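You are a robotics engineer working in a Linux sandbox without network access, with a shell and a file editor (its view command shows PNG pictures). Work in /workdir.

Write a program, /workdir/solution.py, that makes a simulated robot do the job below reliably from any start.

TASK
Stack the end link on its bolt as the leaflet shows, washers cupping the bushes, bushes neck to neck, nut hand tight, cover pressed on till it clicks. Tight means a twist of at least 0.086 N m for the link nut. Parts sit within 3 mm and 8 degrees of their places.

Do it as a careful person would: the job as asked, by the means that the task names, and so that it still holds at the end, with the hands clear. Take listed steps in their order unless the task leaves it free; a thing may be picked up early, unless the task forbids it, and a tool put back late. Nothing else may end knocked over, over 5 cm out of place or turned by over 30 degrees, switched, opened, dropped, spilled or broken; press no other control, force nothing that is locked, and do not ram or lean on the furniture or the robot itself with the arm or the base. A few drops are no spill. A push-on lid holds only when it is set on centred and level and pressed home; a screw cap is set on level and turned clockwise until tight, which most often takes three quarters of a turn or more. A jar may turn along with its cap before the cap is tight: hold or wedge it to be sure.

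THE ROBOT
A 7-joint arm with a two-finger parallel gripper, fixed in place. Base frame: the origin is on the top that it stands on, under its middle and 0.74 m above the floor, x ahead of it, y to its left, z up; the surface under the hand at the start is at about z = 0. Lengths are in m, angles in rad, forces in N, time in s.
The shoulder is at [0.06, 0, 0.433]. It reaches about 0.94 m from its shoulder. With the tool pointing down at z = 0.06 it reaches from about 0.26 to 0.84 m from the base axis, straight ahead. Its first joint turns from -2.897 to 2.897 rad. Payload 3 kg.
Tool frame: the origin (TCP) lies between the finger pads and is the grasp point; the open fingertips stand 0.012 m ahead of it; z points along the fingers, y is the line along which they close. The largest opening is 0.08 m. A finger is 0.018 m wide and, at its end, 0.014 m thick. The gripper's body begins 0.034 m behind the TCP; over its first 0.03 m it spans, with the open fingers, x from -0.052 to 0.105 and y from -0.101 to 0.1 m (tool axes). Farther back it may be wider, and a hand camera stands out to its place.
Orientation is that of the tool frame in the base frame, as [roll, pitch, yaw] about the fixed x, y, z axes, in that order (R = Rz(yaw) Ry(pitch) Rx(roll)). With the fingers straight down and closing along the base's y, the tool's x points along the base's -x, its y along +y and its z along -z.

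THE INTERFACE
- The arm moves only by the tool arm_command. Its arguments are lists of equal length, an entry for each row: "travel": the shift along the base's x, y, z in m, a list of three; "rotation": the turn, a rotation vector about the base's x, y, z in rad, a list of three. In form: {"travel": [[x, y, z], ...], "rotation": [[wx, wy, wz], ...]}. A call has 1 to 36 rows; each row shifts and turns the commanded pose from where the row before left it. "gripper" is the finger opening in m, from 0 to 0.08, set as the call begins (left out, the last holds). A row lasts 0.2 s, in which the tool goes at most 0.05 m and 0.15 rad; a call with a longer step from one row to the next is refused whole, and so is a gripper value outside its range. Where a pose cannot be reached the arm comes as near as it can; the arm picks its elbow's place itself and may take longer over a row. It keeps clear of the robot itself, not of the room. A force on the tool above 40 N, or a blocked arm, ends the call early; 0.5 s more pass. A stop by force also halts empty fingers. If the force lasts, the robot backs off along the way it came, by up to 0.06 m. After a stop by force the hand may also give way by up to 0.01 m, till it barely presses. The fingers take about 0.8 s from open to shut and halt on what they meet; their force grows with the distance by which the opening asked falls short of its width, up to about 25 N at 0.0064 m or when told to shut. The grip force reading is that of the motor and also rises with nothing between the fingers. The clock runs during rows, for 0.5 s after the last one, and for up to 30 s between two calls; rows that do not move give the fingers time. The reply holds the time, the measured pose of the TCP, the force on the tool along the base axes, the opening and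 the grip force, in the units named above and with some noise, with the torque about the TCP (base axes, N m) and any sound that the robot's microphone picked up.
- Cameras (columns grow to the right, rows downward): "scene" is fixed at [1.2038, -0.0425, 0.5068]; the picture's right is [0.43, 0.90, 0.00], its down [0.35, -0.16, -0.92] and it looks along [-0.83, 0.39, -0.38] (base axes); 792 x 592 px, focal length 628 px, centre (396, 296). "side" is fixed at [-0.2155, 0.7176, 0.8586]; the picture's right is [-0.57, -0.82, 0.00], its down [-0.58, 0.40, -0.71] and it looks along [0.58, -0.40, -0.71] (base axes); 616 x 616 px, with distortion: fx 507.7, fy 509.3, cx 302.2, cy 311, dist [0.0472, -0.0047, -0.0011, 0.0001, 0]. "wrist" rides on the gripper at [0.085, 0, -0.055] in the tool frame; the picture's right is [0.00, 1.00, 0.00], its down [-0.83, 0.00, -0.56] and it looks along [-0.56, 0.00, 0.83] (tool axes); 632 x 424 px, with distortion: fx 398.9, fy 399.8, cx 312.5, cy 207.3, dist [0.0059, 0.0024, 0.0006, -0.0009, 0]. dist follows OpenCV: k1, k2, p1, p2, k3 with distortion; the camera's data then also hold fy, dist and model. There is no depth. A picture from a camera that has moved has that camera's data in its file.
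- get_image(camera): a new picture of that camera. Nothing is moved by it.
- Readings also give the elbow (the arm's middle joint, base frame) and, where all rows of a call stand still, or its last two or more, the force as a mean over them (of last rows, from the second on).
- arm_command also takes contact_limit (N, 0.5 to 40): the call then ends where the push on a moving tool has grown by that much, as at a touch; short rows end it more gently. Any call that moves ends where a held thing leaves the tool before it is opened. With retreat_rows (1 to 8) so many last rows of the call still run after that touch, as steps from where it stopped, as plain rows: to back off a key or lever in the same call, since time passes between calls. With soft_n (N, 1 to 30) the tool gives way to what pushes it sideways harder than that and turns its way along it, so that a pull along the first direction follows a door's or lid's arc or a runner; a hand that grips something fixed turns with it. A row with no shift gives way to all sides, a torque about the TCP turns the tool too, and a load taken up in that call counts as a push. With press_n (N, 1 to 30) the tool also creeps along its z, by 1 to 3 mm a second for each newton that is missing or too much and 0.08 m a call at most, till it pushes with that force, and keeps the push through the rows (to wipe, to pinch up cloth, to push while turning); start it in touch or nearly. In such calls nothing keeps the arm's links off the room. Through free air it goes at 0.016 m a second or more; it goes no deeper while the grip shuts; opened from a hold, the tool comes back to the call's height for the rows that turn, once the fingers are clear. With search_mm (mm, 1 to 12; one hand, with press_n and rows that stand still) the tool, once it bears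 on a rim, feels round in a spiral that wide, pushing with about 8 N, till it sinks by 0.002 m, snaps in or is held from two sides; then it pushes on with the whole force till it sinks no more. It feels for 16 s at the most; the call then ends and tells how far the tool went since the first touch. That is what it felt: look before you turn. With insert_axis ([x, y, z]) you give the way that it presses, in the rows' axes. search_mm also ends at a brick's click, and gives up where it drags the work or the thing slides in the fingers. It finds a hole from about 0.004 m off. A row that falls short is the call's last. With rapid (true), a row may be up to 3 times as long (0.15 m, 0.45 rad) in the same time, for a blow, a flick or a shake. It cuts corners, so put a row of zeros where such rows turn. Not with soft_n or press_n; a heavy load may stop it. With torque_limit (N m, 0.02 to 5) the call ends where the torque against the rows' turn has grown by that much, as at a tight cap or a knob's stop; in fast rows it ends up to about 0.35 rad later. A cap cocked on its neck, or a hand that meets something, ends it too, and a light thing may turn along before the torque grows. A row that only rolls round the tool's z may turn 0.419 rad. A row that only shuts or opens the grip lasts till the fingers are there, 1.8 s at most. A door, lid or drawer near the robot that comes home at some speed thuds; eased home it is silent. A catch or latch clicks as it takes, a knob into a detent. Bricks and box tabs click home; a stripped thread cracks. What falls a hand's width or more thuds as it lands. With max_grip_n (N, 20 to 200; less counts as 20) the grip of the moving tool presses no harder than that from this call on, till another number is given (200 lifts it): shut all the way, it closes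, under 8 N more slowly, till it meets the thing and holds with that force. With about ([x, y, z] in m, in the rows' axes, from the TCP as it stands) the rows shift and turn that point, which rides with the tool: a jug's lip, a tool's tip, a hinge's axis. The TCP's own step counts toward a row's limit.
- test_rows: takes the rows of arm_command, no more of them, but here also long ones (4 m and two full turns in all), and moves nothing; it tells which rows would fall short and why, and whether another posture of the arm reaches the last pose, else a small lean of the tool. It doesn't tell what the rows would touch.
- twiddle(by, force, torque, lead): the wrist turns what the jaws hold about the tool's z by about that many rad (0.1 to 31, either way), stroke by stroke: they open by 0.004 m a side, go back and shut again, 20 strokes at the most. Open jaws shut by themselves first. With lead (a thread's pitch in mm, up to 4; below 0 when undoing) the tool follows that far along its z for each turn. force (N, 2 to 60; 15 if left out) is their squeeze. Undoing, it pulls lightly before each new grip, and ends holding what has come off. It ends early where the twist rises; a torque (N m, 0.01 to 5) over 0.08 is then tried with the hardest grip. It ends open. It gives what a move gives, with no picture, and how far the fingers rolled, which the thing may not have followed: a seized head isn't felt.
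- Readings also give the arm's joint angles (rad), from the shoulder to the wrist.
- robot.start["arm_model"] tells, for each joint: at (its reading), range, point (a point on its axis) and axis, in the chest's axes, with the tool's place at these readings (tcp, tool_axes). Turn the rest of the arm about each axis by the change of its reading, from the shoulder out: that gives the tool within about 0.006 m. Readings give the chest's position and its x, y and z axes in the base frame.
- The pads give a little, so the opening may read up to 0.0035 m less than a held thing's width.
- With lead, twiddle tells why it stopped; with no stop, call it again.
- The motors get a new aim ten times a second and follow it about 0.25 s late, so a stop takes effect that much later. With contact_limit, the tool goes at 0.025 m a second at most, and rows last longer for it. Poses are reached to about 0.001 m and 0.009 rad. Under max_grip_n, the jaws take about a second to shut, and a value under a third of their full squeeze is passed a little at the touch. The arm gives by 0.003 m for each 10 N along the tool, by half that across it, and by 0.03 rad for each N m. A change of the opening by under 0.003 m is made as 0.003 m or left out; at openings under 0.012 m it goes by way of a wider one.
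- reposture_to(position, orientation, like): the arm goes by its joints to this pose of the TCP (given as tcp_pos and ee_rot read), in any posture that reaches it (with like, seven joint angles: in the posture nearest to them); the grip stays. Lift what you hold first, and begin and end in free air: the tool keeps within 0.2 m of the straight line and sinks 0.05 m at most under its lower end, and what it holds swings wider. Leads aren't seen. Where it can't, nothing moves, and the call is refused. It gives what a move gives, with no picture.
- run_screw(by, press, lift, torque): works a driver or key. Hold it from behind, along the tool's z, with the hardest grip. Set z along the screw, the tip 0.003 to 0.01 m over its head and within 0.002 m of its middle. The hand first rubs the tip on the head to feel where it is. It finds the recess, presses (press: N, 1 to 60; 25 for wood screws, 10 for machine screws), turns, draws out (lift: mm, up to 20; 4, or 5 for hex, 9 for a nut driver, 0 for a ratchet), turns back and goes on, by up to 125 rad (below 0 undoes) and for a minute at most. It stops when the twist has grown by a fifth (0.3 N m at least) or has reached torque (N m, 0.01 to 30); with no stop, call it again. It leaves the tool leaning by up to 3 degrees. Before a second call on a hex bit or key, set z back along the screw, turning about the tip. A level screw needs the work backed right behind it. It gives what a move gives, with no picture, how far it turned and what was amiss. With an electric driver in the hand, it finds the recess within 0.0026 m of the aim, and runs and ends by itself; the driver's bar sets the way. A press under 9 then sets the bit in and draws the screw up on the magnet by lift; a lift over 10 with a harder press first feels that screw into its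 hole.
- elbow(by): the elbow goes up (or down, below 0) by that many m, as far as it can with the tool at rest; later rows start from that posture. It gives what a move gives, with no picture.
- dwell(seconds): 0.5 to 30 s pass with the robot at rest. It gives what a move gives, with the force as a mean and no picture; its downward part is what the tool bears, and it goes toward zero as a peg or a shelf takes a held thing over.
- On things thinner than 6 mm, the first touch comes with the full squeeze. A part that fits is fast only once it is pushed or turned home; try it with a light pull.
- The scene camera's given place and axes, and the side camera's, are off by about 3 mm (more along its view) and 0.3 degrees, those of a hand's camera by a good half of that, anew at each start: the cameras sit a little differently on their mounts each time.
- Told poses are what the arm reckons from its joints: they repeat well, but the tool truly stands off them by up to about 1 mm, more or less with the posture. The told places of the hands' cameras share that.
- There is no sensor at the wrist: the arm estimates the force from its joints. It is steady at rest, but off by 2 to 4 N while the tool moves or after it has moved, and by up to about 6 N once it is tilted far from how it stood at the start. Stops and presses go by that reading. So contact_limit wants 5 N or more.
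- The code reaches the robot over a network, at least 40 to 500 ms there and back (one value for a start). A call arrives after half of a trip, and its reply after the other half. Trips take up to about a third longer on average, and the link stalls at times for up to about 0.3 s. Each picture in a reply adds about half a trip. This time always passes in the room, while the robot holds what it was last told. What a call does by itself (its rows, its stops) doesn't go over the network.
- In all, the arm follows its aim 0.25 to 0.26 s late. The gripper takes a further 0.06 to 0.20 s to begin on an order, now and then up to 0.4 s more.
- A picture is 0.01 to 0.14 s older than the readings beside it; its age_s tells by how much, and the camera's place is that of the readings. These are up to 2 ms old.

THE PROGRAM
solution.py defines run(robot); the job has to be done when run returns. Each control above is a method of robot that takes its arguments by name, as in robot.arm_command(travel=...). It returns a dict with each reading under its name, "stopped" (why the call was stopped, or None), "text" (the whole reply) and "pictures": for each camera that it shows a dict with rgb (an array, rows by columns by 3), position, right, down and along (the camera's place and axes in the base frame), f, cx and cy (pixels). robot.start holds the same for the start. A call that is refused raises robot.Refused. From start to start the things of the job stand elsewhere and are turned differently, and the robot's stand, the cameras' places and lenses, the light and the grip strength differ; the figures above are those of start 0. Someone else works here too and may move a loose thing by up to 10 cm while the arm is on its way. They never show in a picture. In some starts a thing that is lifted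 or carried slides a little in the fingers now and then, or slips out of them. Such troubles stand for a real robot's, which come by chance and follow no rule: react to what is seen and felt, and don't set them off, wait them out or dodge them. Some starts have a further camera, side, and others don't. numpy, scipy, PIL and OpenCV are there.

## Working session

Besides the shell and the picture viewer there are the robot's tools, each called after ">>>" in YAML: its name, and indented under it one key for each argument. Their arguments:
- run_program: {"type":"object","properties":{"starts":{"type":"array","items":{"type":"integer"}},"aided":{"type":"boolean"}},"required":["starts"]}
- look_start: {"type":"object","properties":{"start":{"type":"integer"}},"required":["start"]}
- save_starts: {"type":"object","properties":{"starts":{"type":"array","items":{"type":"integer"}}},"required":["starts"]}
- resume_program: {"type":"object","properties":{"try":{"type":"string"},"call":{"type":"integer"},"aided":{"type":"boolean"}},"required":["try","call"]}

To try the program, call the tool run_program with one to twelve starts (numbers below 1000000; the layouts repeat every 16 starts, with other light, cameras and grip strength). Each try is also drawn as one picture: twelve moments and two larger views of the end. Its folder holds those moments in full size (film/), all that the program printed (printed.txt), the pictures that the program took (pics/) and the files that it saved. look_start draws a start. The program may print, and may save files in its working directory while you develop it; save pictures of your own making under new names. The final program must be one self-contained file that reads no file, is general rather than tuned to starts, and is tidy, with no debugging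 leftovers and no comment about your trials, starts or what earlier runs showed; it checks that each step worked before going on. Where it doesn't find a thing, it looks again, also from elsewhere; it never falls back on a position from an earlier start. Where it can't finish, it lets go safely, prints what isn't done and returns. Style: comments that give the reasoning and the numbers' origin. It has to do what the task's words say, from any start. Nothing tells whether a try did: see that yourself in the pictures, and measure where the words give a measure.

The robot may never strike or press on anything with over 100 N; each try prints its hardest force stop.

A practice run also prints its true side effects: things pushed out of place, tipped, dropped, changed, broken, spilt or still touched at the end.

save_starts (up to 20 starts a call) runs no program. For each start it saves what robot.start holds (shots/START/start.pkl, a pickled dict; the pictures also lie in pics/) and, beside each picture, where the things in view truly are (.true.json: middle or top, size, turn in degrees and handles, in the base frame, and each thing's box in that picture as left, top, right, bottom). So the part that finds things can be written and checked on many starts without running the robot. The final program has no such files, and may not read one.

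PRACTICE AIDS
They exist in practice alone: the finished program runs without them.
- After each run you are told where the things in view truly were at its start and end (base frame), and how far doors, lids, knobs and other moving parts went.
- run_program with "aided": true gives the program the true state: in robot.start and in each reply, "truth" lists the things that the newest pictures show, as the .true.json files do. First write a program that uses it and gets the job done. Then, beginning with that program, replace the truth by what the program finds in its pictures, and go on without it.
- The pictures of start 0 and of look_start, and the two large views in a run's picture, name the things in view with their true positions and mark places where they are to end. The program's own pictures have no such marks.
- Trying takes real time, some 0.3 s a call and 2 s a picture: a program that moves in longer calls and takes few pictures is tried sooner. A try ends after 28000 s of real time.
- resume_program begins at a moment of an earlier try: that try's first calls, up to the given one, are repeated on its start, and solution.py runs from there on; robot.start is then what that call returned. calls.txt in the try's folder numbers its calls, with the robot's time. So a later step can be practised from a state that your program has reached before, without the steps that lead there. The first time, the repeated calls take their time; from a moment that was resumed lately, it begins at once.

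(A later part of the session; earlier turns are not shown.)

```bash
cd /workdir; cat dev/src/30_find.py dev/src/35_parts.py dev/src/40_arm.py
```

```text
# ---------------------------------------------------------------- the bolt

def shaft_scores(view, places, lowest=0.045):
    """For each place, the share of an upright shaft there that is brass between duller flanks."""
    heights = np.linspace(lowest, BOLT_TOP - 0.003, 14)
    axis = np.c_[places, np.zeros(len(places))][:, None] + heights[:, None] * UP
    side = 2.2 * BOLT_RADIUS * unit(np.cross(axis - view.eye, UP) + 1e-9)
    pixels = view.project(axis)
    middle, left, right = (sample(view.brassiness, view.project(axis + k * side)) for k in (0, -1, 1))
    good = ramp(np.minimum(middle, middle - np.maximum(left, right)), 0.03, 0.12)
    return (good * view.shows(pixels)).mean(1)


def find_bolt(views):
    """The place where at least two views agree on an upright brass shaft, or None."""
    guesses = []
    for view in views:
        rows, columns = np.nonzero(view.masks["brass"] * view.open > 0.9)
        pixels = np.c_[columns, rows][::len(rows) // 1500 + 1]
        if len(pixels):
            places = view.on_level(pixels, 0.11)[:, :2]   # as if each were half way up the shaft
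            guesses.extend(places[np.argsort(-shaft_scores(view, places))[:40]])
    if not guesses:
        return None
    places = np.array(guesses)
    for step in (3 * MM, 1 * MM, None):
        scores = np.array([shaft_scores(view, places) for view in views])
        best = np.argmax(scores.sum(0))
        if step:
            places = places[best] + step * grid(range(-6, 7), range(-6, 7))
    return places[best] if np.sum(scores[:, best] > 0.45) >= 2 and scores[:, best].max() > 0.7 else None


def vice_angle(views, bolt):
    """The direction of the vice's 0.12 by 0.064 m foot plate: where its two ends hide the wood."""
    angles = np.radians(np.arange(0, 180, 1.5))
    ends = grid([-0.058, -0.05, -0.04, 0.04, 0.05, 0.058], [-0.031, -0.025, -0.012, 0.012, 0.025, 0.031])
    points = (at_height(bolt, 0.01) + ends[:, :1, None] * heading(angles)
              + ends[:, 1:, None] * heading(angles + np.pi / 2))
    wood = 0
    for view in views:
        pixels = view.project(points)
        wood = wood + np.where(view.shows(pixels), sample(view.masks["wood"], pixels), 0.5).sum(0)
    return angles[np.argmin(wood)]


# ---------------------------------------------------------------- the leaflets

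def printed_points(views):
    """Points in space from SIFT features that two views share."""
    sift = cv2.SIFT_create(1200, contrastThreshold=0.03)
    features = []
    for view in views:
        grey = cv2.normalize(cv2.cvtColor(view.rgb, cv2.COLOR_RGB2GRAY), None, 0, 255, cv2.NORM_MINMAX)
        mask = ((cv2.blur(view.masks["wood"], (9, 9)) < 0.3) * view.open).astype(np.uint8)
        keys, descriptors = sift.detectAndCompute(grey, mask)
        if len(keys) > 5:
            features.append((view.eye, view.rays([k.pt for k in keys]), descriptors))
    points = [np.zeros((0, 3))]
    for i, (eye_a, rays_a, words_a) in enumerate(features):
        for eye_b, rays_b, words_b in features[:i]:
            pairs = np.array([(m.queryIdx, m.trainIdx) for m, n in cv2.BFMatcher().knnMatch(words_a, words_b, k=2)
                              if m.distance < 0.8 * n.distance], int).reshape(-1, 2)
            a, b, base = rays_a[pairs[:, 0]], rays_b[pairs[:, 1]], eye_b - eye_a
            cos = np.sum(a * b, 1)
            sin2 = np.maximum(1 - cos ** 2, 1e-9)
            along_a, along_b = (a @ base - cos * (b @ base)) / sin2, (cos * (a @ base) - b @ base) / sin2
            on_a, on_b = eye_a + a * along_a[:, None], eye_b + b * along_b[:, None]
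            # The rays have to meet, in front of both cameras, and at 6 degrees or more to tell the depth.
            good = (np.linalg.norm(on_a - on_b, axis=1) < 3 * MM) & (sin2 > 0.01) & (np.minimum(along_a, along_b) > 0.08)
            points.append((on_a + on_b)[good] / 2)
    return np.concatenate(points)


def find_sheets(views, bolt):
    """The leaflets, each as the two ends of its foot line and the level direction it leans back in."""
    points = printed_points(views)
    distance = np.linalg.norm(points[:, :2] - bolt[:2], axis=1)
    points = points[(points[:, 2] > 0.015) & (points[:, 2] < 0.27) & (distance > 0.08) & (distance < 0.8)
                    & (np.linalg.norm(points[:, :2] - SHOULDER[:2], axis=1) > 0.2)]
    points = points[np.unique(np.round(points / (4 * MM)), axis=0, return_index=True)[1]]
    sheets, backs = [], heading(np.radians(np.arange(0, 360, 1.0)))
    while len(points) >= 15 and len(sheets) < 4:
        # Vote for the direction and the distance of the foot line; a sheet leans away from the bolt.
        feet = (points - at_height(bolt, 0)) @ backs.T - points[:, 2:] * np.tan(SHEET_LEAN)
        distances = np.arange(0.08, 0.7, 2 * MM)
        votes = np.array([np.sum(np.abs(feet - d) < 4 * MM, 0) for d in distances])
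        row, column = np.unravel_index(np.argmax(votes), votes.shape)
        back, across = backs[column], np.cross(UP, backs[column])
        off, places = np.abs(feet[:, column] - distances[row]), points @ across
        # The print has no gap of 0.05 m within a sheet; keep the longest run.
        line = np.sort(places[off < 5 * MM])
        run = max(np.split(line, np.nonzero(np.diff(line) > 0.05)[0] + 1), key=len)
        if len(run) < 15:
            break
        within = (places > run[0] - 0.03) & (places < run[-1] + 0.03)
        # Where any view sees wood through the plane, there is no sheet; that gives its true ends.
        marks = np.arange(run[0] - 0.12, run[-1] + 0.12, 2 * MM)
        feet = back * (distances[row] + bolt @ back) + np.outer(marks, across)
        patch = feet[:, None] + np.outer([0.012, 0.025, 0.04, 0.06], UP + back * np.tan(SHEET_LEAN))
        wood = [(sample(view.masks["wood"] * view.open, view.project(patch))).mean(1) for view in views]
        solid = np.nonzero(np.max(wood, 0) < 0.6)[0]
        solid = feet[max(np.split(solid, np.nonzero(np.diff(solid) > 15)[0] + 1), key=len)]
        if len(solid) > 40:   # 0.08 m, half the narrow leaflet
            sheets.append((solid[0], solid[-1], back))
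        points = points[~(within & (off < 0.03))]
    return sheets


# ---------------------------------------------------------------- the board and the loose parts

CELL = 4 * MM
PEG_MIDDLE = 0.0313   # a washer's middle on its peg, to within 2 mm either way up
FLIP = np.diag([1.0, -1, -1])
# First guesses for a fallen part: on either face, aslant and on its side, 30 to 45 degrees apart.
ANY_WAY = [turn(tilt * heading(2 * np.pi * k / count)) for tilt, count in
           ((0, 1), (0.6, 8), (np.pi / 2, 12), (np.pi - 0.6, 8), (np.pi, 1)) for k in range(count)]


def overhead(views, bolt, z, material):
    """A map of the level z within 0.52 m of the bolt: its points, and the share of the material seen at each."""
    cells = np.arange(-130, 131) * CELL
    points = (at_height(bolt, z) + grid(cells, cells, [0])).reshape(len(cells), -1, 3)
    total, count = 0, 0.01
    for view in views:
        pixels = view.project(points)
        shown = view.shows(pixels)
        total, count = total + shown * sample(view.masks[material], pixels), count + shown
    return points, np.float32(total / count)


def find_board(views, bolt):
    """The middle and the axes of the washer board: the reddest 0.17 by 0.12 m patch of wood."""
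    points, red = overhead(views, bolt, BOARD_TOP, "board")
    near, angles = grid(*[np.arange(-31, 32) * CELL] * 2, [0]), np.radians(np.arange(0, 180, 3))
    sums = []
    for angle in angles:
        beyond = np.max(np.abs(near @ turn(angle * UP))[:, :2] - BOARD_HALF, 1)
        kernel = np.where(beyond < 0, 1.0, -1.0 * (beyond < 0.02))
        sums.append(cv2.filter2D(red, -1, kernel.reshape(63, 63), borderType=cv2.BORDER_CONSTANT))
    best, row, column = np.unravel_index(np.argmax(sums), np.shape(sums))
    return points[row, column], turn(angles[best] * UP)


def on_board(board, place):
    middle, axes = board
    return np.all(np.abs((place - middle) @ axes)[:2] < BOARD_HALF)


def likely_places(views, bolt, material, z, size):
    """Where the views agree on a patch of the material of about this radius at the height z, the best first."""
    points, share = overhead(views, bolt, z, material)
    distance = np.linalg.norm(grid(*[np.arange(-12, 13) * CELL] * 2), axis=1).reshape(25, 25)
    disc, ring = distance < 0.8 * size, np.abs(distance - 1.3 * size - CELL) < CELL
    contrast = cv2.filter2D(share, -1, disc / disc.sum() - ring / ring.sum())
    peaks = (contrast == cv2.dilate(contrast, np.ones((5, 5)))) & (contrast > 0.2)
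    peaks &= np.linalg.norm(points[..., :2] - bolt[:2], axis=2) > 0.02
    return points[peaks][np.argsort(-contrast[peaks])]


def shares(view, shape, position, axes):
    """The shape's material inside its outline and just outside, and wood inside and farther out.

    None if the view doesn't show the place.
    """
    if not view.shows(view.project(position)):
        return None
    rim = view.project(position + shape.outline(view, position, axes, 24)[0] @ axes.T)
    if view.shows(rim).mean() < 0.7:
        return None
    out = rim - rim.mean(0)
    out = unit(out) * np.linalg.norm(out, axis=1).min()
    inside, own, wood = [rim - 0.2 * out, rim - 0.45 * out], view.masks[shape.material], view.masks["wood"]
    return (sample(own, inside).mean(), sample(own, rim + 0.35 * out).mean(),
            sample(wood, inside).mean(), sample(wood, rim + 0.7 * out).mean())


def blob_score(view, shape, position, axes):
    """How well the shape's material fills its outline and ends there, with wood round it (0 to 1, or None)."""
    found = shares(view, shape, position, axes)
    return found and max(found[0] - found[1], 0) * ramp(found[3], 0.15, 0.5)


def swing(start, end):
    """The shortest turn that takes one direction to another."""
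    axis = np.cross(start, end)
    return turn(axis * np.arctan2(np.linalg.norm(axis), start @ end) / max(np.linalg.norm(axis), 1e-9))


class Part:
    """A loose part as it was last seen: its middle, its axes, its blob's score and its fit's merit."""

    def __init__(self, shape, position, axes=np.eye(3)):
        self.shape, self.position, self.axes = shape, position, axes
        self.score, self.merit, self.inspected, self.bad_routes = 0.0, 0.0, False, []

    @property
    def trust(self):
        return self.score + 0.5 * self.merit

    @property
    def trusted(self):
        """Real parts come to 1.35 or more; shadows and the vice's corners to 1.1 at most."""
        return self.trust > 1.25

    @property
    def upright(self):
        return abs(self.axes[2, 2]) > 0.9999

    @property
    def floor(self):
        """The height of what it lies on or over: the board, the vice's plate or the table."""
        lowest = self.position[2] + np.min(self.shape.corners @ self.axes[2])
        return next((z for z in (BOARD_TOP, 0.01) if z < lowest + 0.004), 0.0)

    def top(self, way):
        """The direction of the end that has to come out on top."""
        return self.axes[:, 2] * (way or np.copysign(1, self.axes[2, 2]))

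    def measure(self, views, spread, reaches, any_way=False):
        """Fit it as it lies and upside down, or lying in any way, and keep the best."""
        def merit(fit):
            return fit.merit - 0.15 * (abs(fit.axes[2, 2]) < 0.99)   # what the freedom to tilt gains by itself

        tilt = 0.15 if any_way or not self.upright else 0.0
        best = max((Fit(views, self.shape, self.position, np.r_[spread * np.ones(3), tilt, tilt, 0.2 * (self.shape is NUT)],
                        axes @ spin, frame=axes, reaches=reaches)
                    for axes in [self.axes, self.axes @ FLIP] + (ANY_WAY if any_way else []) for spin in self.shape.spins), key=merit)
        self.position, self.axes, self.merit = best.position, best.axes, merit(best)
        if abs(self.axes[2, 2]) > 0.99:   # within 8 degrees of upright, it stands on its face
            self.axes = swing(self.top(0), UP) @ self.axes
        if self.shape is SPACER and self.axes[2, 2] < 0:   # its ends are alike, and it is gripped at the upper one
            self.axes = self.axes @ FLIP

    def rate(self, views):
        """Other things hide a part in some views, so the worse half of them is left out."""
        scores = [blob_score(view, self.shape, self.position, self.axes) for view in views]
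        scores = sorted((score for score in scores if score is not None), reverse=True)
        self.score = np.mean((scores + [0, 0])[:max(len(scores) // 2, min(len(views), 2))])

    def is_gone(self, view):
        """Whether the view shows bare wood in its place."""
        found = shares(view, self.shape, self.position, self.axes)
        return found is not None and found[0] < 0.15 and found[2] > 0.8


def part_at(views, shape, place, any_way=False):
    """The part that the six nearest views show at about this place; its score is 0 if there is none."""
    part = Part(shape, place)
    scores = [max(blob_score(view, shape, place, axes) or 0 for axes in (ANY_WAY[::3] if any_way else [part.axes])) for view in views]
    showing = sorted((view for view, score in zip(views, scores) if score > 0.1), key=lambda view: np.linalg.norm(view.eye - place))
    if max(scores) > 0.3:
        # One view can't tell the depth; a standing part then keeps the height that it should have.
        part.measure(showing[:6], 4 * MM * np.array([1, 1, any_way or len(showing) > 1]), (12, 6, 3, 2), any_way)
        part.rate(views)
    return part


def find_parts(views, bolt, board, fallen=None):
    """All that looks like a part as it is laid out, or like a part of the shape fallen in any pose."""
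    found = []
    for shape in (WASHER, BUSH, SPACER, NUT, COVER):
        z = PEG_MIDDLE if shape is WASHER else shape.height / 2
        found += [part_at(views, shape, place) for place in likely_places(views, bolt, shape.material, z, shape.radius)
                  if on_board(board, place) == (shape is WASHER)]
    if fallen:
        size, tried = np.hypot(fallen.radius, fallen.height / 2), []
        for z in (0.009, 0.009 + BOARD_TOP):
            for place in likely_places(views, bolt, fallen.material, z, size):
                if (z < BOARD_TOP or on_board(board, place)) and all(np.linalg.norm(place - other) > 0.01 for other in tried):
                    found.append(part_at(views, fallen, place, any_way=True))
                    tried += [place, found[-1].position]
    parts = []
    for part in sorted(found, key=lambda part: -part.trust):
        loose = part.position[2] < 0.05 and np.linalg.norm(part.position[:2] - bolt[:2]) > 0.025
        if loose and part.score > 0.4 and all(np.linalg.norm(part.position - other.position) > 0.015 for other in parts):
            parts.append(part)
    return parts


# ---------------------------------------------------------------- the arm

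def tool_axes(yaw, lean=0.0):
    """Fingers down, the camera looking toward yaw; a lean below 0 swings the camera's side up."""
    return turn(np.multiply.outer(yaw, UP)) @ turn(np.multiply.outer(lean, [0, -1.0, 0])) @ np.diag([-1.0, 1, -1])


def bearing(place):
    """The direction of a place from the arm's first joint."""
    return np.arctan2(place[1] - SHOULDER[1], place[0] - SHOULDER[0])


def spin_between(first, second):
    return Rotation.from_matrix(second @ np.swapaxes(first, -1, -2)).as_rotvec()


def finger_corners(opening):
    """The corners of the two fingers in the tool frame, with room for the camera mount's error."""
    return [grid([-0.012, 0.013], side * (opening / 2 + np.array([-0.002, 0.03])), [-0.03, 0.014]) for side in (-1, 1)]


class Chain:
    """The arm's joints, to tell which poses it reaches with the elbow straight up."""

    def __init__(self, start):
        model = start["arm_model"]
        self.at, self.limits = np.array(model["at"]), np.array(model["range"])
        self.points = np.r_[model["point"], [model["tcp"]]] + start["chest position"]
        self.axes = unit(np.array(model["axis"]))
        self.tool = Rotation.from_euler("xyz", start["ee_rot"]).as_matrix()

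    def forward(self, angles):
        """For rows of joint angles: points on the joints (then the TCP), their axes and the tool's axes."""
        rotation, points, axes = np.tile(np.eye(3), (len(angles), 1, 1)), [np.tile(self.points[0], (len(angles), 1))], []
        for j in range(7):
            axes.append(rotation @ self.axes[j])
            rotation = rotation @ turn(np.outer(angles[:, j] - self.at[j], self.axes[j]))
            points.append(points[-1] + rotation @ (self.points[j + 1] - self.points[j]))
        return np.stack(points, 1), np.stack(axes, 1), rotation @ self.tool

    def solve(self, positions, twists, leans):
        """Joint angles for poses whose yaw is twist from the bearing, and their room to the limits."""
        bearings = bearing(positions.T)
        goal_axes = tool_axes(bearings + twists, leans)
        angles = np.tile([0, 0.4, 0, 1.9, 0, 0.85, 0], (len(positions), 1))
        angles[:, 0], angles[:, 6] = bearings, -twists
        for _ in range(25):
            points, axes, tool = self.forward(angles)
            error = np.c_[positions - points[:, 7], 0.3 * spin_between(tool, goal_axes)]
            effect = np.concatenate([np.cross(axes, points[:, 7:] - points[:, :7]), 0.3 * axes], 2)
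            effect[:, 2] = 0   # the third joint stays at 0, which keeps the elbow up
            step = np.linalg.solve(effect @ effect.swapaxes(1, 2) + 1e-4 * np.eye(7), effect @ error[..., None])[..., 0]
            angles += step * np.minimum(1, 0.35 / (np.abs(step).max(1, keepdims=True) + 1e-9))
        room = np.minimum(angles - self.limits[:, 0], self.limits[:, 1] - angles).min(1)
        room = np.minimum(room, angles[:, 3] - 0.6)   # the elbow is straight at about 0.47
        return angles, np.where(np.linalg.norm(error, axis=1) < MM, room, -1)


class Arm:
    """The robot's controls, with the commanded pose (aim) kept beside the measured one."""

    def __init__(self, robot):
        self.robot, self.chain = robot, Chain(robot.start)
        self.mount, self.camera_shift, self.wood, self.heard = np.zeros(6), np.zeros(3), None, ""
        self.note(robot.start)

    def note(self, reply):
        self.reply, self.opening = reply, reply["opening"]
        self.position = np.array(reply["tcp_pos"])
        self.axes = Rotation.from_euler("xyz", reply["ee_rot"]).as_matrix()
        self.aim = self.position, self.axes
        self.heard += str(reply.get("heard") or "")
        if reply.get("heard") or reply.get("stopped"): log("reply", reply["time"], self.position * 1000, reply.get("heard"), str(reply.get("stopped"))[:110], reply["ft_force"], self.opening)  #D
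        return reply

    def rows(self, poses, step):
        travel, rotation = [], []
        for (start, start_axes), (end, end_axes) in zip([self.aim] + poses, poses):
            shift, spin = end - start, spin_between(start_axes, end_axes)
            count = int(max(np.linalg.norm(shift) / step, np.linalg.norm(spin) / 0.14)) + 1
            travel += [(shift / count).tolist()] * count
            rotation += [(spin / count).tolist()] * count
        return travel, rotation

    def follow(self, poses, step=0.04, **options):
        """Go through the poses in straight lines; False if a call was stopped."""
        travel, rotation = self.rows(poses, step)
        for first in range(0, len(travel), 36):
            rows = slice(first, first + 36)
            if self.note(self.robot.arm_command(travel=travel[rows], rotation=rotation[rows], **options))["stopped"]:
                return False
        self.aim = poses[-1]
        return True

    def go(self, position, axes=None, step=0.04, **options):
        return self.follow([(np.array(position), self.aim[1] if axes is None else axes)], step, **options)

    def reaches(self, poses):
        shifts = [(end - start).tolist() for (start, _), (end, _) in zip([self.aim] + poses, poses)]
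        spins = [spin_between(start, end).tolist() for (_, start), (_, end) in zip([self.aim] + poses, poses)]
        text = self.robot.test_rows(travel=shifts, rotation=spins)["text"]
        if "fall short: row" in text: log("test", text[:300])  #D
        return "fall short: row" not in text

    def settle(self, position, axes=None):
        """Go to a pose near by, and trim away the millimetre that the joints' friction may leave."""
        axes = self.aim[1] if axes is None else axes
        self.go(position, axes, step=0.015)
        for _ in range(3):
            shift, spin = position - self.position, spin_between(self.axes, axes)
            if np.linalg.norm(shift * [1, 1, 0.5]) < 0.4 * MM and np.linalg.norm(spin) < 0.012:
                break
            self.go(self.aim[0] + shift, turn(spin) @ self.aim[1], step=0.015)
        self.aim = position, axes

    def stand(self, rows, **options):
        aim = self.aim
        self.note(self.robot.arm_command(travel=[[0, 0, 0]] * rows, rotation=[[0, 0, 0]] * rows, **options))
        self.aim = aim

    def reposture(self, position, twist, lean=0.0):
        """Go by the joints, which also undoes the elbow's drift from earlier turns of the hand."""
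        angles, _ = self.chain.solve(np.array([position]), np.array([twist]), np.array([lean]))
        axes = tool_axes(bearing(position) + twist, lean)
        self.note(self.robot.reposture_to(position=list(map(float, position)), like=angles[0].tolist(),
                                          orientation=Rotation.from_matrix(axes).as_euler("xyz").tolist()))
        self.aim = np.array(position), axes

    def look(self, covers=None):
        """A wrist picture; covers are points in the tool frame whose hulls hide the scene."""
        covers = finger_corners(self.opening) if covers is None else covers
        view = View(self.robot.get_image(camera="wrist")["pictures"]["wrist"],
                    [self.position + points @ self.axes.T for points in covers])
        view.hand = self.position, self.axes
        view.told_eye -= self.camera_shift
        view.correct(self.mount)
        if self.wood is not None:
            view.classify(self.wood)
        return view
```

```bash
cd /workdir; cat dev/src/50_plan.py
```

```text
# ---------------------------------------------------------------- the table and the hand's way over it

CAMERA = np.array([0.085, 0, -0.055])
HUB = 0.36       # the hand turns at this height over the bolt; even 0.05 m lower it clears the leaflets
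TRANSIT = 0.25   # the spacer, which hangs lowest, passes 0.03 m over the bolt
HOVER = 0.10     # the last stretch of a route comes straight down from this far over its goal
PLAY = 0.011     # the fingers come down this much wider than the part
TWISTS = np.arange(-1.8, 3.46, 0.1)   # the hand's yaw from its bearing, within the last joint's range


def hand_boxes(opening):
    """The hand as boxes: origin and axes in the tool frame, and two corners. y stands for both sides."""
    straight, camera = (np.zeros(3), np.eye(3)), (CAMERA, turn([0, -0.593, 0]))
    return [(*straight, [-0.024, 0, -0.06], [0.024, 0.102, -0.034]),                          # body
            (*straight, [-0.032, 0, -0.155], [0.032, 0.102, -0.055]),
            (*straight, [-0.052, 0, -0.085], [-0.03, 0.018, -0.044]),                         # box opposite the camera
            (*camera, [-0.015, 0, -0.015], [0.015, 0.015, 0.015]),                            # camera
            (*camera, [-0.065, 0, -0.012], [0, 0.009, 0.012]),                                # its strut
            (*straight, [-0.0105, opening / 2, -0.034], [0.0105, opening / 2 + 0.026, -0.008]),   # finger's root
            (*straight, [-0.009, opening / 2, -0.008], [0.009, opening / 2 + 0.014, 0.012])]      # finger's tip


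def hang(leans, boxes):
    """How far these of the hand's boxes reach below the TCP."""
    corners = np.concatenate([origin + grid(*zip(low, high)) @ frame.T for origin, frame, low, high in hand_boxes(0)[boxes]])
    return -(tool_axes(0.0, leans)[..., 2, :] @ corners.T).min(-1)


BODY, FINGERTIP = slice(0, 5), slice(6, 7)


class Bench:
    """What stands on the table, as it was last seen."""

    def __init__(self, views, bolt):
        self.bolt, self.stack_top = bolt, BOLT_HEAD
        self.vice_axes = turn(vice_angle(views, bolt) * UP)
        self.wanted = [shape for shape, _, _ in STACK]
        self.parts, self.ghosts, self.sheets = [], [], []
        self.survey(views)

    def survey(self, views, fallen=None):
        self.board = find_board(views, self.bolt)
        self.table = overhead(views, self.bolt, 0.0, "wood")
        sheets = find_sheets(views, self.bolt)
        self.sheets = sheets if len(sheets) >= len(self.sheets) else self.sheets + sheets
        self.update(views, fallen)
        log("survey", self.board[0], [np.round(s[:2], 3)[:, :2].tolist() for s in self.sheets])  #D
        for p in self.parts: log("   ", p.shape.name, p.position, p.axes[:, 2], "%.2f %.2f" % (p.score, p.merit))  #D

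    def update(self, views, fallen=None):
        """Forget the parts whose places show bare, and take in those that the views show anew."""
        for p in self.parts: any(map(p.is_gone, views)) and log("gone", p.shape.name, p.position, "%.2f" % p.trust)  #D
        parts = [part for part in self.parts if not any(map(part.is_gone, views))]
        for new in find_parts(views, self.bolt, self.board, fallen):
            twins = [part for part in parts if np.linalg.norm(part.position - new.position) < 0.015]
            if len(views) == 1 and np.linalg.norm(new.position - views[0].eye) > 0.25:
                continue   # too far off to be placed from one picture
            doubtful = len(views) == 1 or any(np.linalg.norm(new.position - ghost) < 0.015 for ghost in self.ghosts)
            if (new.trusted or not doubtful) and not any(twin.trusted or twin.trust > new.trust for twin in twins):
                parts = [part for part in parts if part not in twins] + [new]
                if len(views) == 1: log("new", new.shape.name, new.position, "%.2f %.2f" % (new.score, new.merit))  #D
        self.parts = []
        for part in sorted(parts, key=lambda part: -part.trust):
            if part.trusted or sum(other.shape is part.shape for other in self.parts) < self.wanted.count(part.shape):
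                self.parts.append(part)

    def forget(self, part):
        """A close look showed nothing there."""
        self.parts = [other for other in self.parts if other is not part]
        self.ghosts.append(part.position)

    def misses(self, shape):
        return sum(part.shape is shape and part.trusted for part in self.parts) < self.wanted.count(shape)

    def choose(self, shape, way):
        """The part to try next: a sure one, as near the right way up as may be, and near the bolt."""
        def rank(part):
            # A part that seemed upside down from afar is looked at closely before another is turned over.
            tilt = round(1 - part.top(way)[2])
            return not part.trusted, len(part.bad_routes) > 1, tilt, tilt * part.inspected, np.linalg.norm(part.position - self.bolt)

        return min((part for part in self.parts if part.shape is shape), key=rank, default=None)

    def free_places(self):
        """The dozen widest patches of bare table at an easy distance from the arm."""
        points, wood = self.table
        bare = (wood > 0.7) & np.any(np.abs((points - self.board[0]) @ self.board[1])[..., :2] > BOARD_HALF, 2)
        width = CELL * cv2.distanceTransform(np.uint8(cv2.medianBlur(np.uint8(bare), 3)), cv2.DIST_L2, 3)
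        for part in self.parts:
            width = np.minimum(width, np.linalg.norm(points - part.position, axis=2) - part.shape.radius)
        width[np.abs(np.linalg.norm(points[..., :2] - SHOULDER[:2], axis=2) - 0.55) > 0.17] = 0
        places, widths = [], []
        while len(places) < 12 and width.max() > 0.03:
            places.append(points.reshape(-1, 3)[np.argmax(width)])
            widths.append(width.max())
            width[np.linalg.norm(points - places[-1], axis=2) < 0.06] = 0
        return np.reshape(places, (-1, 3)), np.array(widths)

    def balls(self, target=None):
        """All but the target part and what it lies on, as balls: rows of x, y, z and radius."""
        def span(half, step):
            return np.linspace(-half, half, int(2 * half / step) + 2)

        middle, axes = self.board
        groups = [(self.bolt + grid([0], [0], np.arange(0.04, BOLT_TOP, 0.004)), 0.005),
                  (self.bolt + grid([0], [0], np.arange(0.03, self.stack_top - 0.004, 0.008)), 0.016),
                  (self.bolt + grid(span(0.056, 0.006), span(0.028, 0.006), [0.006]) @ self.vice_axes.T, 0.005),
                  (self.bolt + grid(span(0.029, 0.007), span(0.02, 0.007), [0.018, 0.028]) @ self.vice_axes.T, 0.005),
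                  (middle + grid(span(0.082, 0.01), span(0.057, 0.01), [-0.007]) @ axes.T, 0.008),
                  # The robot's own plate and base.
                  (grid(np.arange(-0.1, 0.135, 0.015), np.arange(-0.123, 0.21, 0.015), [0.087]), 0.014),
                  (grid([0.045], [0], np.arange(0.18, 0.44, 0.04)), 0.085)]
        pegs = middle + grid([-0.045, 0.045], [-0.032, 0.032], [0.012]) @ axes.T
        groups.append((pegs if target is None else pegs[np.linalg.norm(pegs - target.position, axis=1) > 0.02], 0.007))
        for start, end, back in self.sheets:
            # The face leans back; under its two edges the stand reaches 0.19 m behind the foot line.
            heights = np.linspace(0, SHEET_HEIGHT, 21)
            face = np.outer(heights, UP + back * np.tan(SHEET_LEAN))
            side = [z * UP + depth * back for z in heights for depth in np.arange(z * np.tan(SHEET_LEAN), 0.19 - 0.2 * z, 0.015)]
            feet = np.linspace(start, end, int(np.linalg.norm(end - start) / 0.015) + 2)
            groups += [((feet[:, None] + face).reshape(-1, 3), 0.005), (start + side, 0.005), (end + side, 0.005)]
        groups += [(part.position + part.shape.corners[::6] @ part.axes.T, 0.002) for part in self.parts if part is not target]
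        balls = np.concatenate([np.c_[points, np.full(len(points), radius)] for points, radius in groups])
        if target is None:
            return balls
        return balls[(balls[:, 2] + balls[:, 3] > target.floor + 0.002) | (np.linalg.norm(balls[:, :3] - target.position, axis=1) > 0.06)]


def arc(start, end, count):
    """Points from start to end, evenly spaced in bearing, distance from the first joint and height."""
    ends = np.array([(bearing(p), np.linalg.norm(p[:2] - SHOULDER[:2]), p[2]) for p in (start, end)])
    steps = np.linspace(*ends, count)
    return SHOULDER * [1, 1, 0] + steps[:, 1:2] * heading(steps[:, 0]) + steps[:, 2:] * UP


class Route:
    """The hand's poses from over the bolt to over a goal, with the clearance at each."""

    def __init__(self, goal, twist, leans, points, gaps):
        self.goal, self.twist, self.first_lean, self.lean, self.gaps = goal, twist, leans[0], leans[-1], gaps
        self.poses = list(zip(points, tool_axes(bearing(points.T) + twist, leans)))
        self.axes = self.poses[-1][1]


class Planner:
    """Routes for a hand that is open for this shape, among these balls."""

    def __init__(self, chain, bolt, balls, shape):
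        self.chain, self.bolt, self.balls, self.boxes = chain, bolt, balls, hand_boxes(shape.width + PLAY)

    def clearance(self, angles, positions, axes):
        """For each pose, the least gap between the hand, wrist or forearm and the balls."""
        flange, wrist = positions - 0.115 * axes[..., 2], positions - 0.215 * axes[..., 2]
        joints = self.chain.forward(angles)[0]
        # The hand spans 0.11 m; the forearm stands out farther, but only high up.
        middles = np.unique(np.round(np.r_[positions, wrist][:, :2] / 0.03), axis=0) * 0.03
        balls = self.balls[np.linalg.norm(self.balls[:, :2] - middles[:, None], axis=2).min(0) < 0.16 + self.balls[:, 3]]
        local = (balls[:, :3] - positions[:, None]) @ axes
        local[..., 1] = np.abs(local[..., 1])
        gaps = np.inf
        for origin, frame, low, high in self.boxes:
            inside = (local - origin) @ frame
            gaps = np.minimum(gaps, np.linalg.norm(inside - np.clip(inside, low, high), axis=2))
        sight = (positions, positions + axes @ CAMERA, 0.0)   # the camera has to see the grasp
        for start, end, radius in ((flange, wrist, 0.047), (wrist, joints[:, 4], 0.06), (joints[:, 4], joints[:, 3], 0.06), sight):
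            reach, length = balls[:, :3] - start[:, None], (end - start)[:, None]
            share = np.clip(np.sum(reach * length, 2) / np.sum(length ** 2, 2), 0, 1)
            gaps = np.minimum(gaps, np.linalg.norm(reach - share[..., None] * length, axis=2) - radius)
        return (gaps - balls[:, 3]).min(1, initial=1.0)

    def check(self, points, twists, leans):
        """The joints' room and the clearance at each of these poses."""
        twists, leans = np.broadcast_to(twists, len(points)), np.broadcast_to(leans, len(points))
        angles, room = self.chain.solve(points, twists, leans)
        room[points[:, 2] < hang(leans, BODY) + 0.003] = -1   # the table
        axes, gap, reached = tool_axes(bearing(points.T) + twists, leans), np.full(len(points), -1.0), np.nonzero(room > 0)[0]
        for first in range(0, len(reached), 60):   # in batches, to spare memory
            some = reached[first:first + 60]
            gap[some] = self.clearance(angles[some], points[some], axes[some])
        return room, gap

    def best(self, goals, twists, leans, cost):
        """The route to the one of these poses that weighs cost, clearance and the joints' room best, or None."""
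        goals, twists, leans, cost = (np.broadcast_to(values, (len(cost),) + shape)[np.isfinite(cost)]
                                      for values, shape in ((goals, (3,)), (twists, ()), (leans, ()), (cost, ())))
        if not len(cost):
            return None
        room, gap = self.check(goals, twists, leans)
        # 0.02 m of clearance is plenty, and so is 0.2 rad to a joint's limit; under 4 mm the hand may brush.
        cost = cost + 3 * (1 - ramp(gap, 0, 0.02)) ** 2 - ramp(gap, -0.002, 0.004) - 0.8 * ramp(room, 0, 0.2)
        cost[(room < 0.04) | (gap < -0.002)] = np.inf
        for k in np.argsort(cost)[:min(np.isfinite(cost).sum(), 60)]:
            hover = goals[k] + HOVER * UP
            # Very near and very far places can't be reached at transit height, so the hand comes down to them
            # aslant. A steep lean can't be held all the way, and is taken up on that last stretch.
            first_lean = np.clip(leans[k], -0.8, 0.5)
            path_leans = np.r_[[first_lean] * 7, np.linspace(first_lean, leans[k], 7), [leans[k]] * 2]
            for limits in ((0, 1), (0.32, 0.76), (0.40, 0.70)):
                gate = at_height(SHOULDER, TRANSIT) + np.clip(np.linalg.norm(hover[:2] - SHOULDER[:2]), *limits) * heading(bearing(hover))
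                path = np.r_[arc(at_height(self.bolt, TRANSIT), gate, 8), np.linspace(gate, hover, 7)[1:],
                             np.linspace(hover, goals[k], 4)[1:3]]
                path_room, path_gap = self.check(path, twists[k], path_leans)
                if path_room.min() > 0.03 and path_gap.min() > min(gap[k], 0.01) - 0.002:
                    route = Route(goals[k], twists[k], path_leans[:-2], path[:-2], path_gap[:-2])
                    route.gap = gap[k]  #D
                    return route
        return None


def level_lean(top, way):
    """The hand's lean that stands a held part upright; top is its upper end's direction in the tool frame.

    Of the leans that do it, this is the one nearest to -0.3, the middle of those that the hand can take.
    """
    period = 2 * np.pi if way else np.pi
    return (np.arctan2(-top[..., 0], -top[..., 2]) + 0.3 + period / 2) % period - period / 2 - 0.3


def fits_bolt(shape, lean):
    """Whether the part can go on the bolt with the hand at this lean. The nut has to be turned there too."""
    return np.abs(lean) < 0.55 if shape is NUT else np.abs(lean + 0.2) < 1.15


def put_down_lean(shape, level):
    """As near the level lean as the hand can go within 0.015 m of setting the part on the table.

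    A washer won't stay on its edge, so it is let go from higher up to get it past that.
    """
    return np.clip(level, -1.5 if shape is WASHER else -1.1, 0.5)


def grasp_point(part, leans):
    """Where the TCP takes the part. The fingertips stay 3.3 mm over its floor, which clears the nut's flange."""
    point = part.position + part.shape.grip * part.axes[:, 2]
    return point + np.multiply.outer(np.maximum(part.floor + 3.3 * MM + hang(leans, FINGERTIP) - point[2], 0), UP)


def plan_grasp(chain, bench, part, way, current=None):
    """The route to take a part by, with little lean and so that it can be stood upright; near the current one if any."""
    twists, leans = grid(TWISTS, np.r_[-9:7, 4.5] / 10).T
    axes = tool_axes(bearing(part.position) + twists, leans)
    # Its pose is sure only after a close look; till then it is taken to stand as it should.
    top = (part.top(way) if part.inspected else UP) @ axes
    level, askew = level_lean(top, way), np.abs(top[:, 1])   # the pads have to lie along its axis
    if part.shape is NUT and part.upright:
        # The nut is taken across two flats, with the tool's x at a corner; the fingers turn it the last bit.
        corner = np.arctan2(part.axes[1, 0], part.axes[0, 0]) - bearing(part.position) - twists
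        askew = np.abs((corner + np.pi / 6) % (np.pi / 3) - np.pi / 6)
    cost = np.abs(leans) + 0.2 * (leans != 0) + 4 * askew + 0.05 * np.abs(twists - 0.8)
    cost += np.where(fits_bolt(part.shape, level), 2 * np.maximum(np.abs(level + 0.15) - 0.65, 0),
                     3 + 6 * np.abs(level - put_down_lean(part.shape, level)))
    if current:
        cost -= (leans == current.lean) * (np.abs(twists - current.twist) < 0.55) * (1 - 0.5 * np.abs(twists - current.twist))
    cost[askew > 0.25] = np.inf
    for twist, lean in part.bad_routes:
        cost[(np.abs(twists - twist) < 0.4) & (np.abs(leans - lean) < 0.15)] = np.inf
    return Planner(chain, bench.bolt, bench.balls(part), part.shape).best(grasp_point(part, leans), twists, leans, cost)


def plan_to_bolt(chain, bench, shape, lean, twist=0.8, sweep=0.0):
    """The route down onto the bolt, at this twist if it does well, with room to turn clockwise by sweep."""
    balls = bench.balls()
    planner = Planner(chain, bench.bolt, balls[np.linalg.norm(balls[:, :2] - bench.bolt[:2], axis=1) > MM], shape)
    goal = at_height(bench.bolt, TRANSIT - HOVER)
    room, gap = planner.check(np.tile(goal, (len(TWISTS), 1)), TWISTS, lean)
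    bad = (room < 0.1) | (gap < 0.01)
    blocked = [end - sweep < TWISTS[0] or bad[(TWISTS <= end) & (TWISTS >= end - sweep)].any() for end in TWISTS]
    return planner.best(goal, TWISTS, lean, np.where(blocked, np.inf, np.minimum(5 * np.abs(TWISTS - twist), 1) + 0.05 * np.abs(TWISTS - 0.8)))


def plan_put_down(chain, bench, shape, lean, height):
    """The route to let a part go over bare table, with the TCP this high if the hand can go so low."""
    places, widths = bench.free_places()
    index, twists = grid(range(len(places)), TWISTS[::2]).T
    places, widths = places[index.astype(int)], widths[index.astype(int)]
    goals = places + max(height, hang(lean, BODY) + 0.004, hang(lean, FINGERTIP) + MM) * UP
    # 0.08 m is room enough to roll; nearer the bolt it is seen and reached better.
    cost = 30 * np.maximum(0.08 - widths, 0) + 2 * np.linalg.norm(places - bench.bolt, axis=1)
    return Planner(chain, bench.bolt, bench.balls(), shape).best(goals, twists, lean, cost)
```

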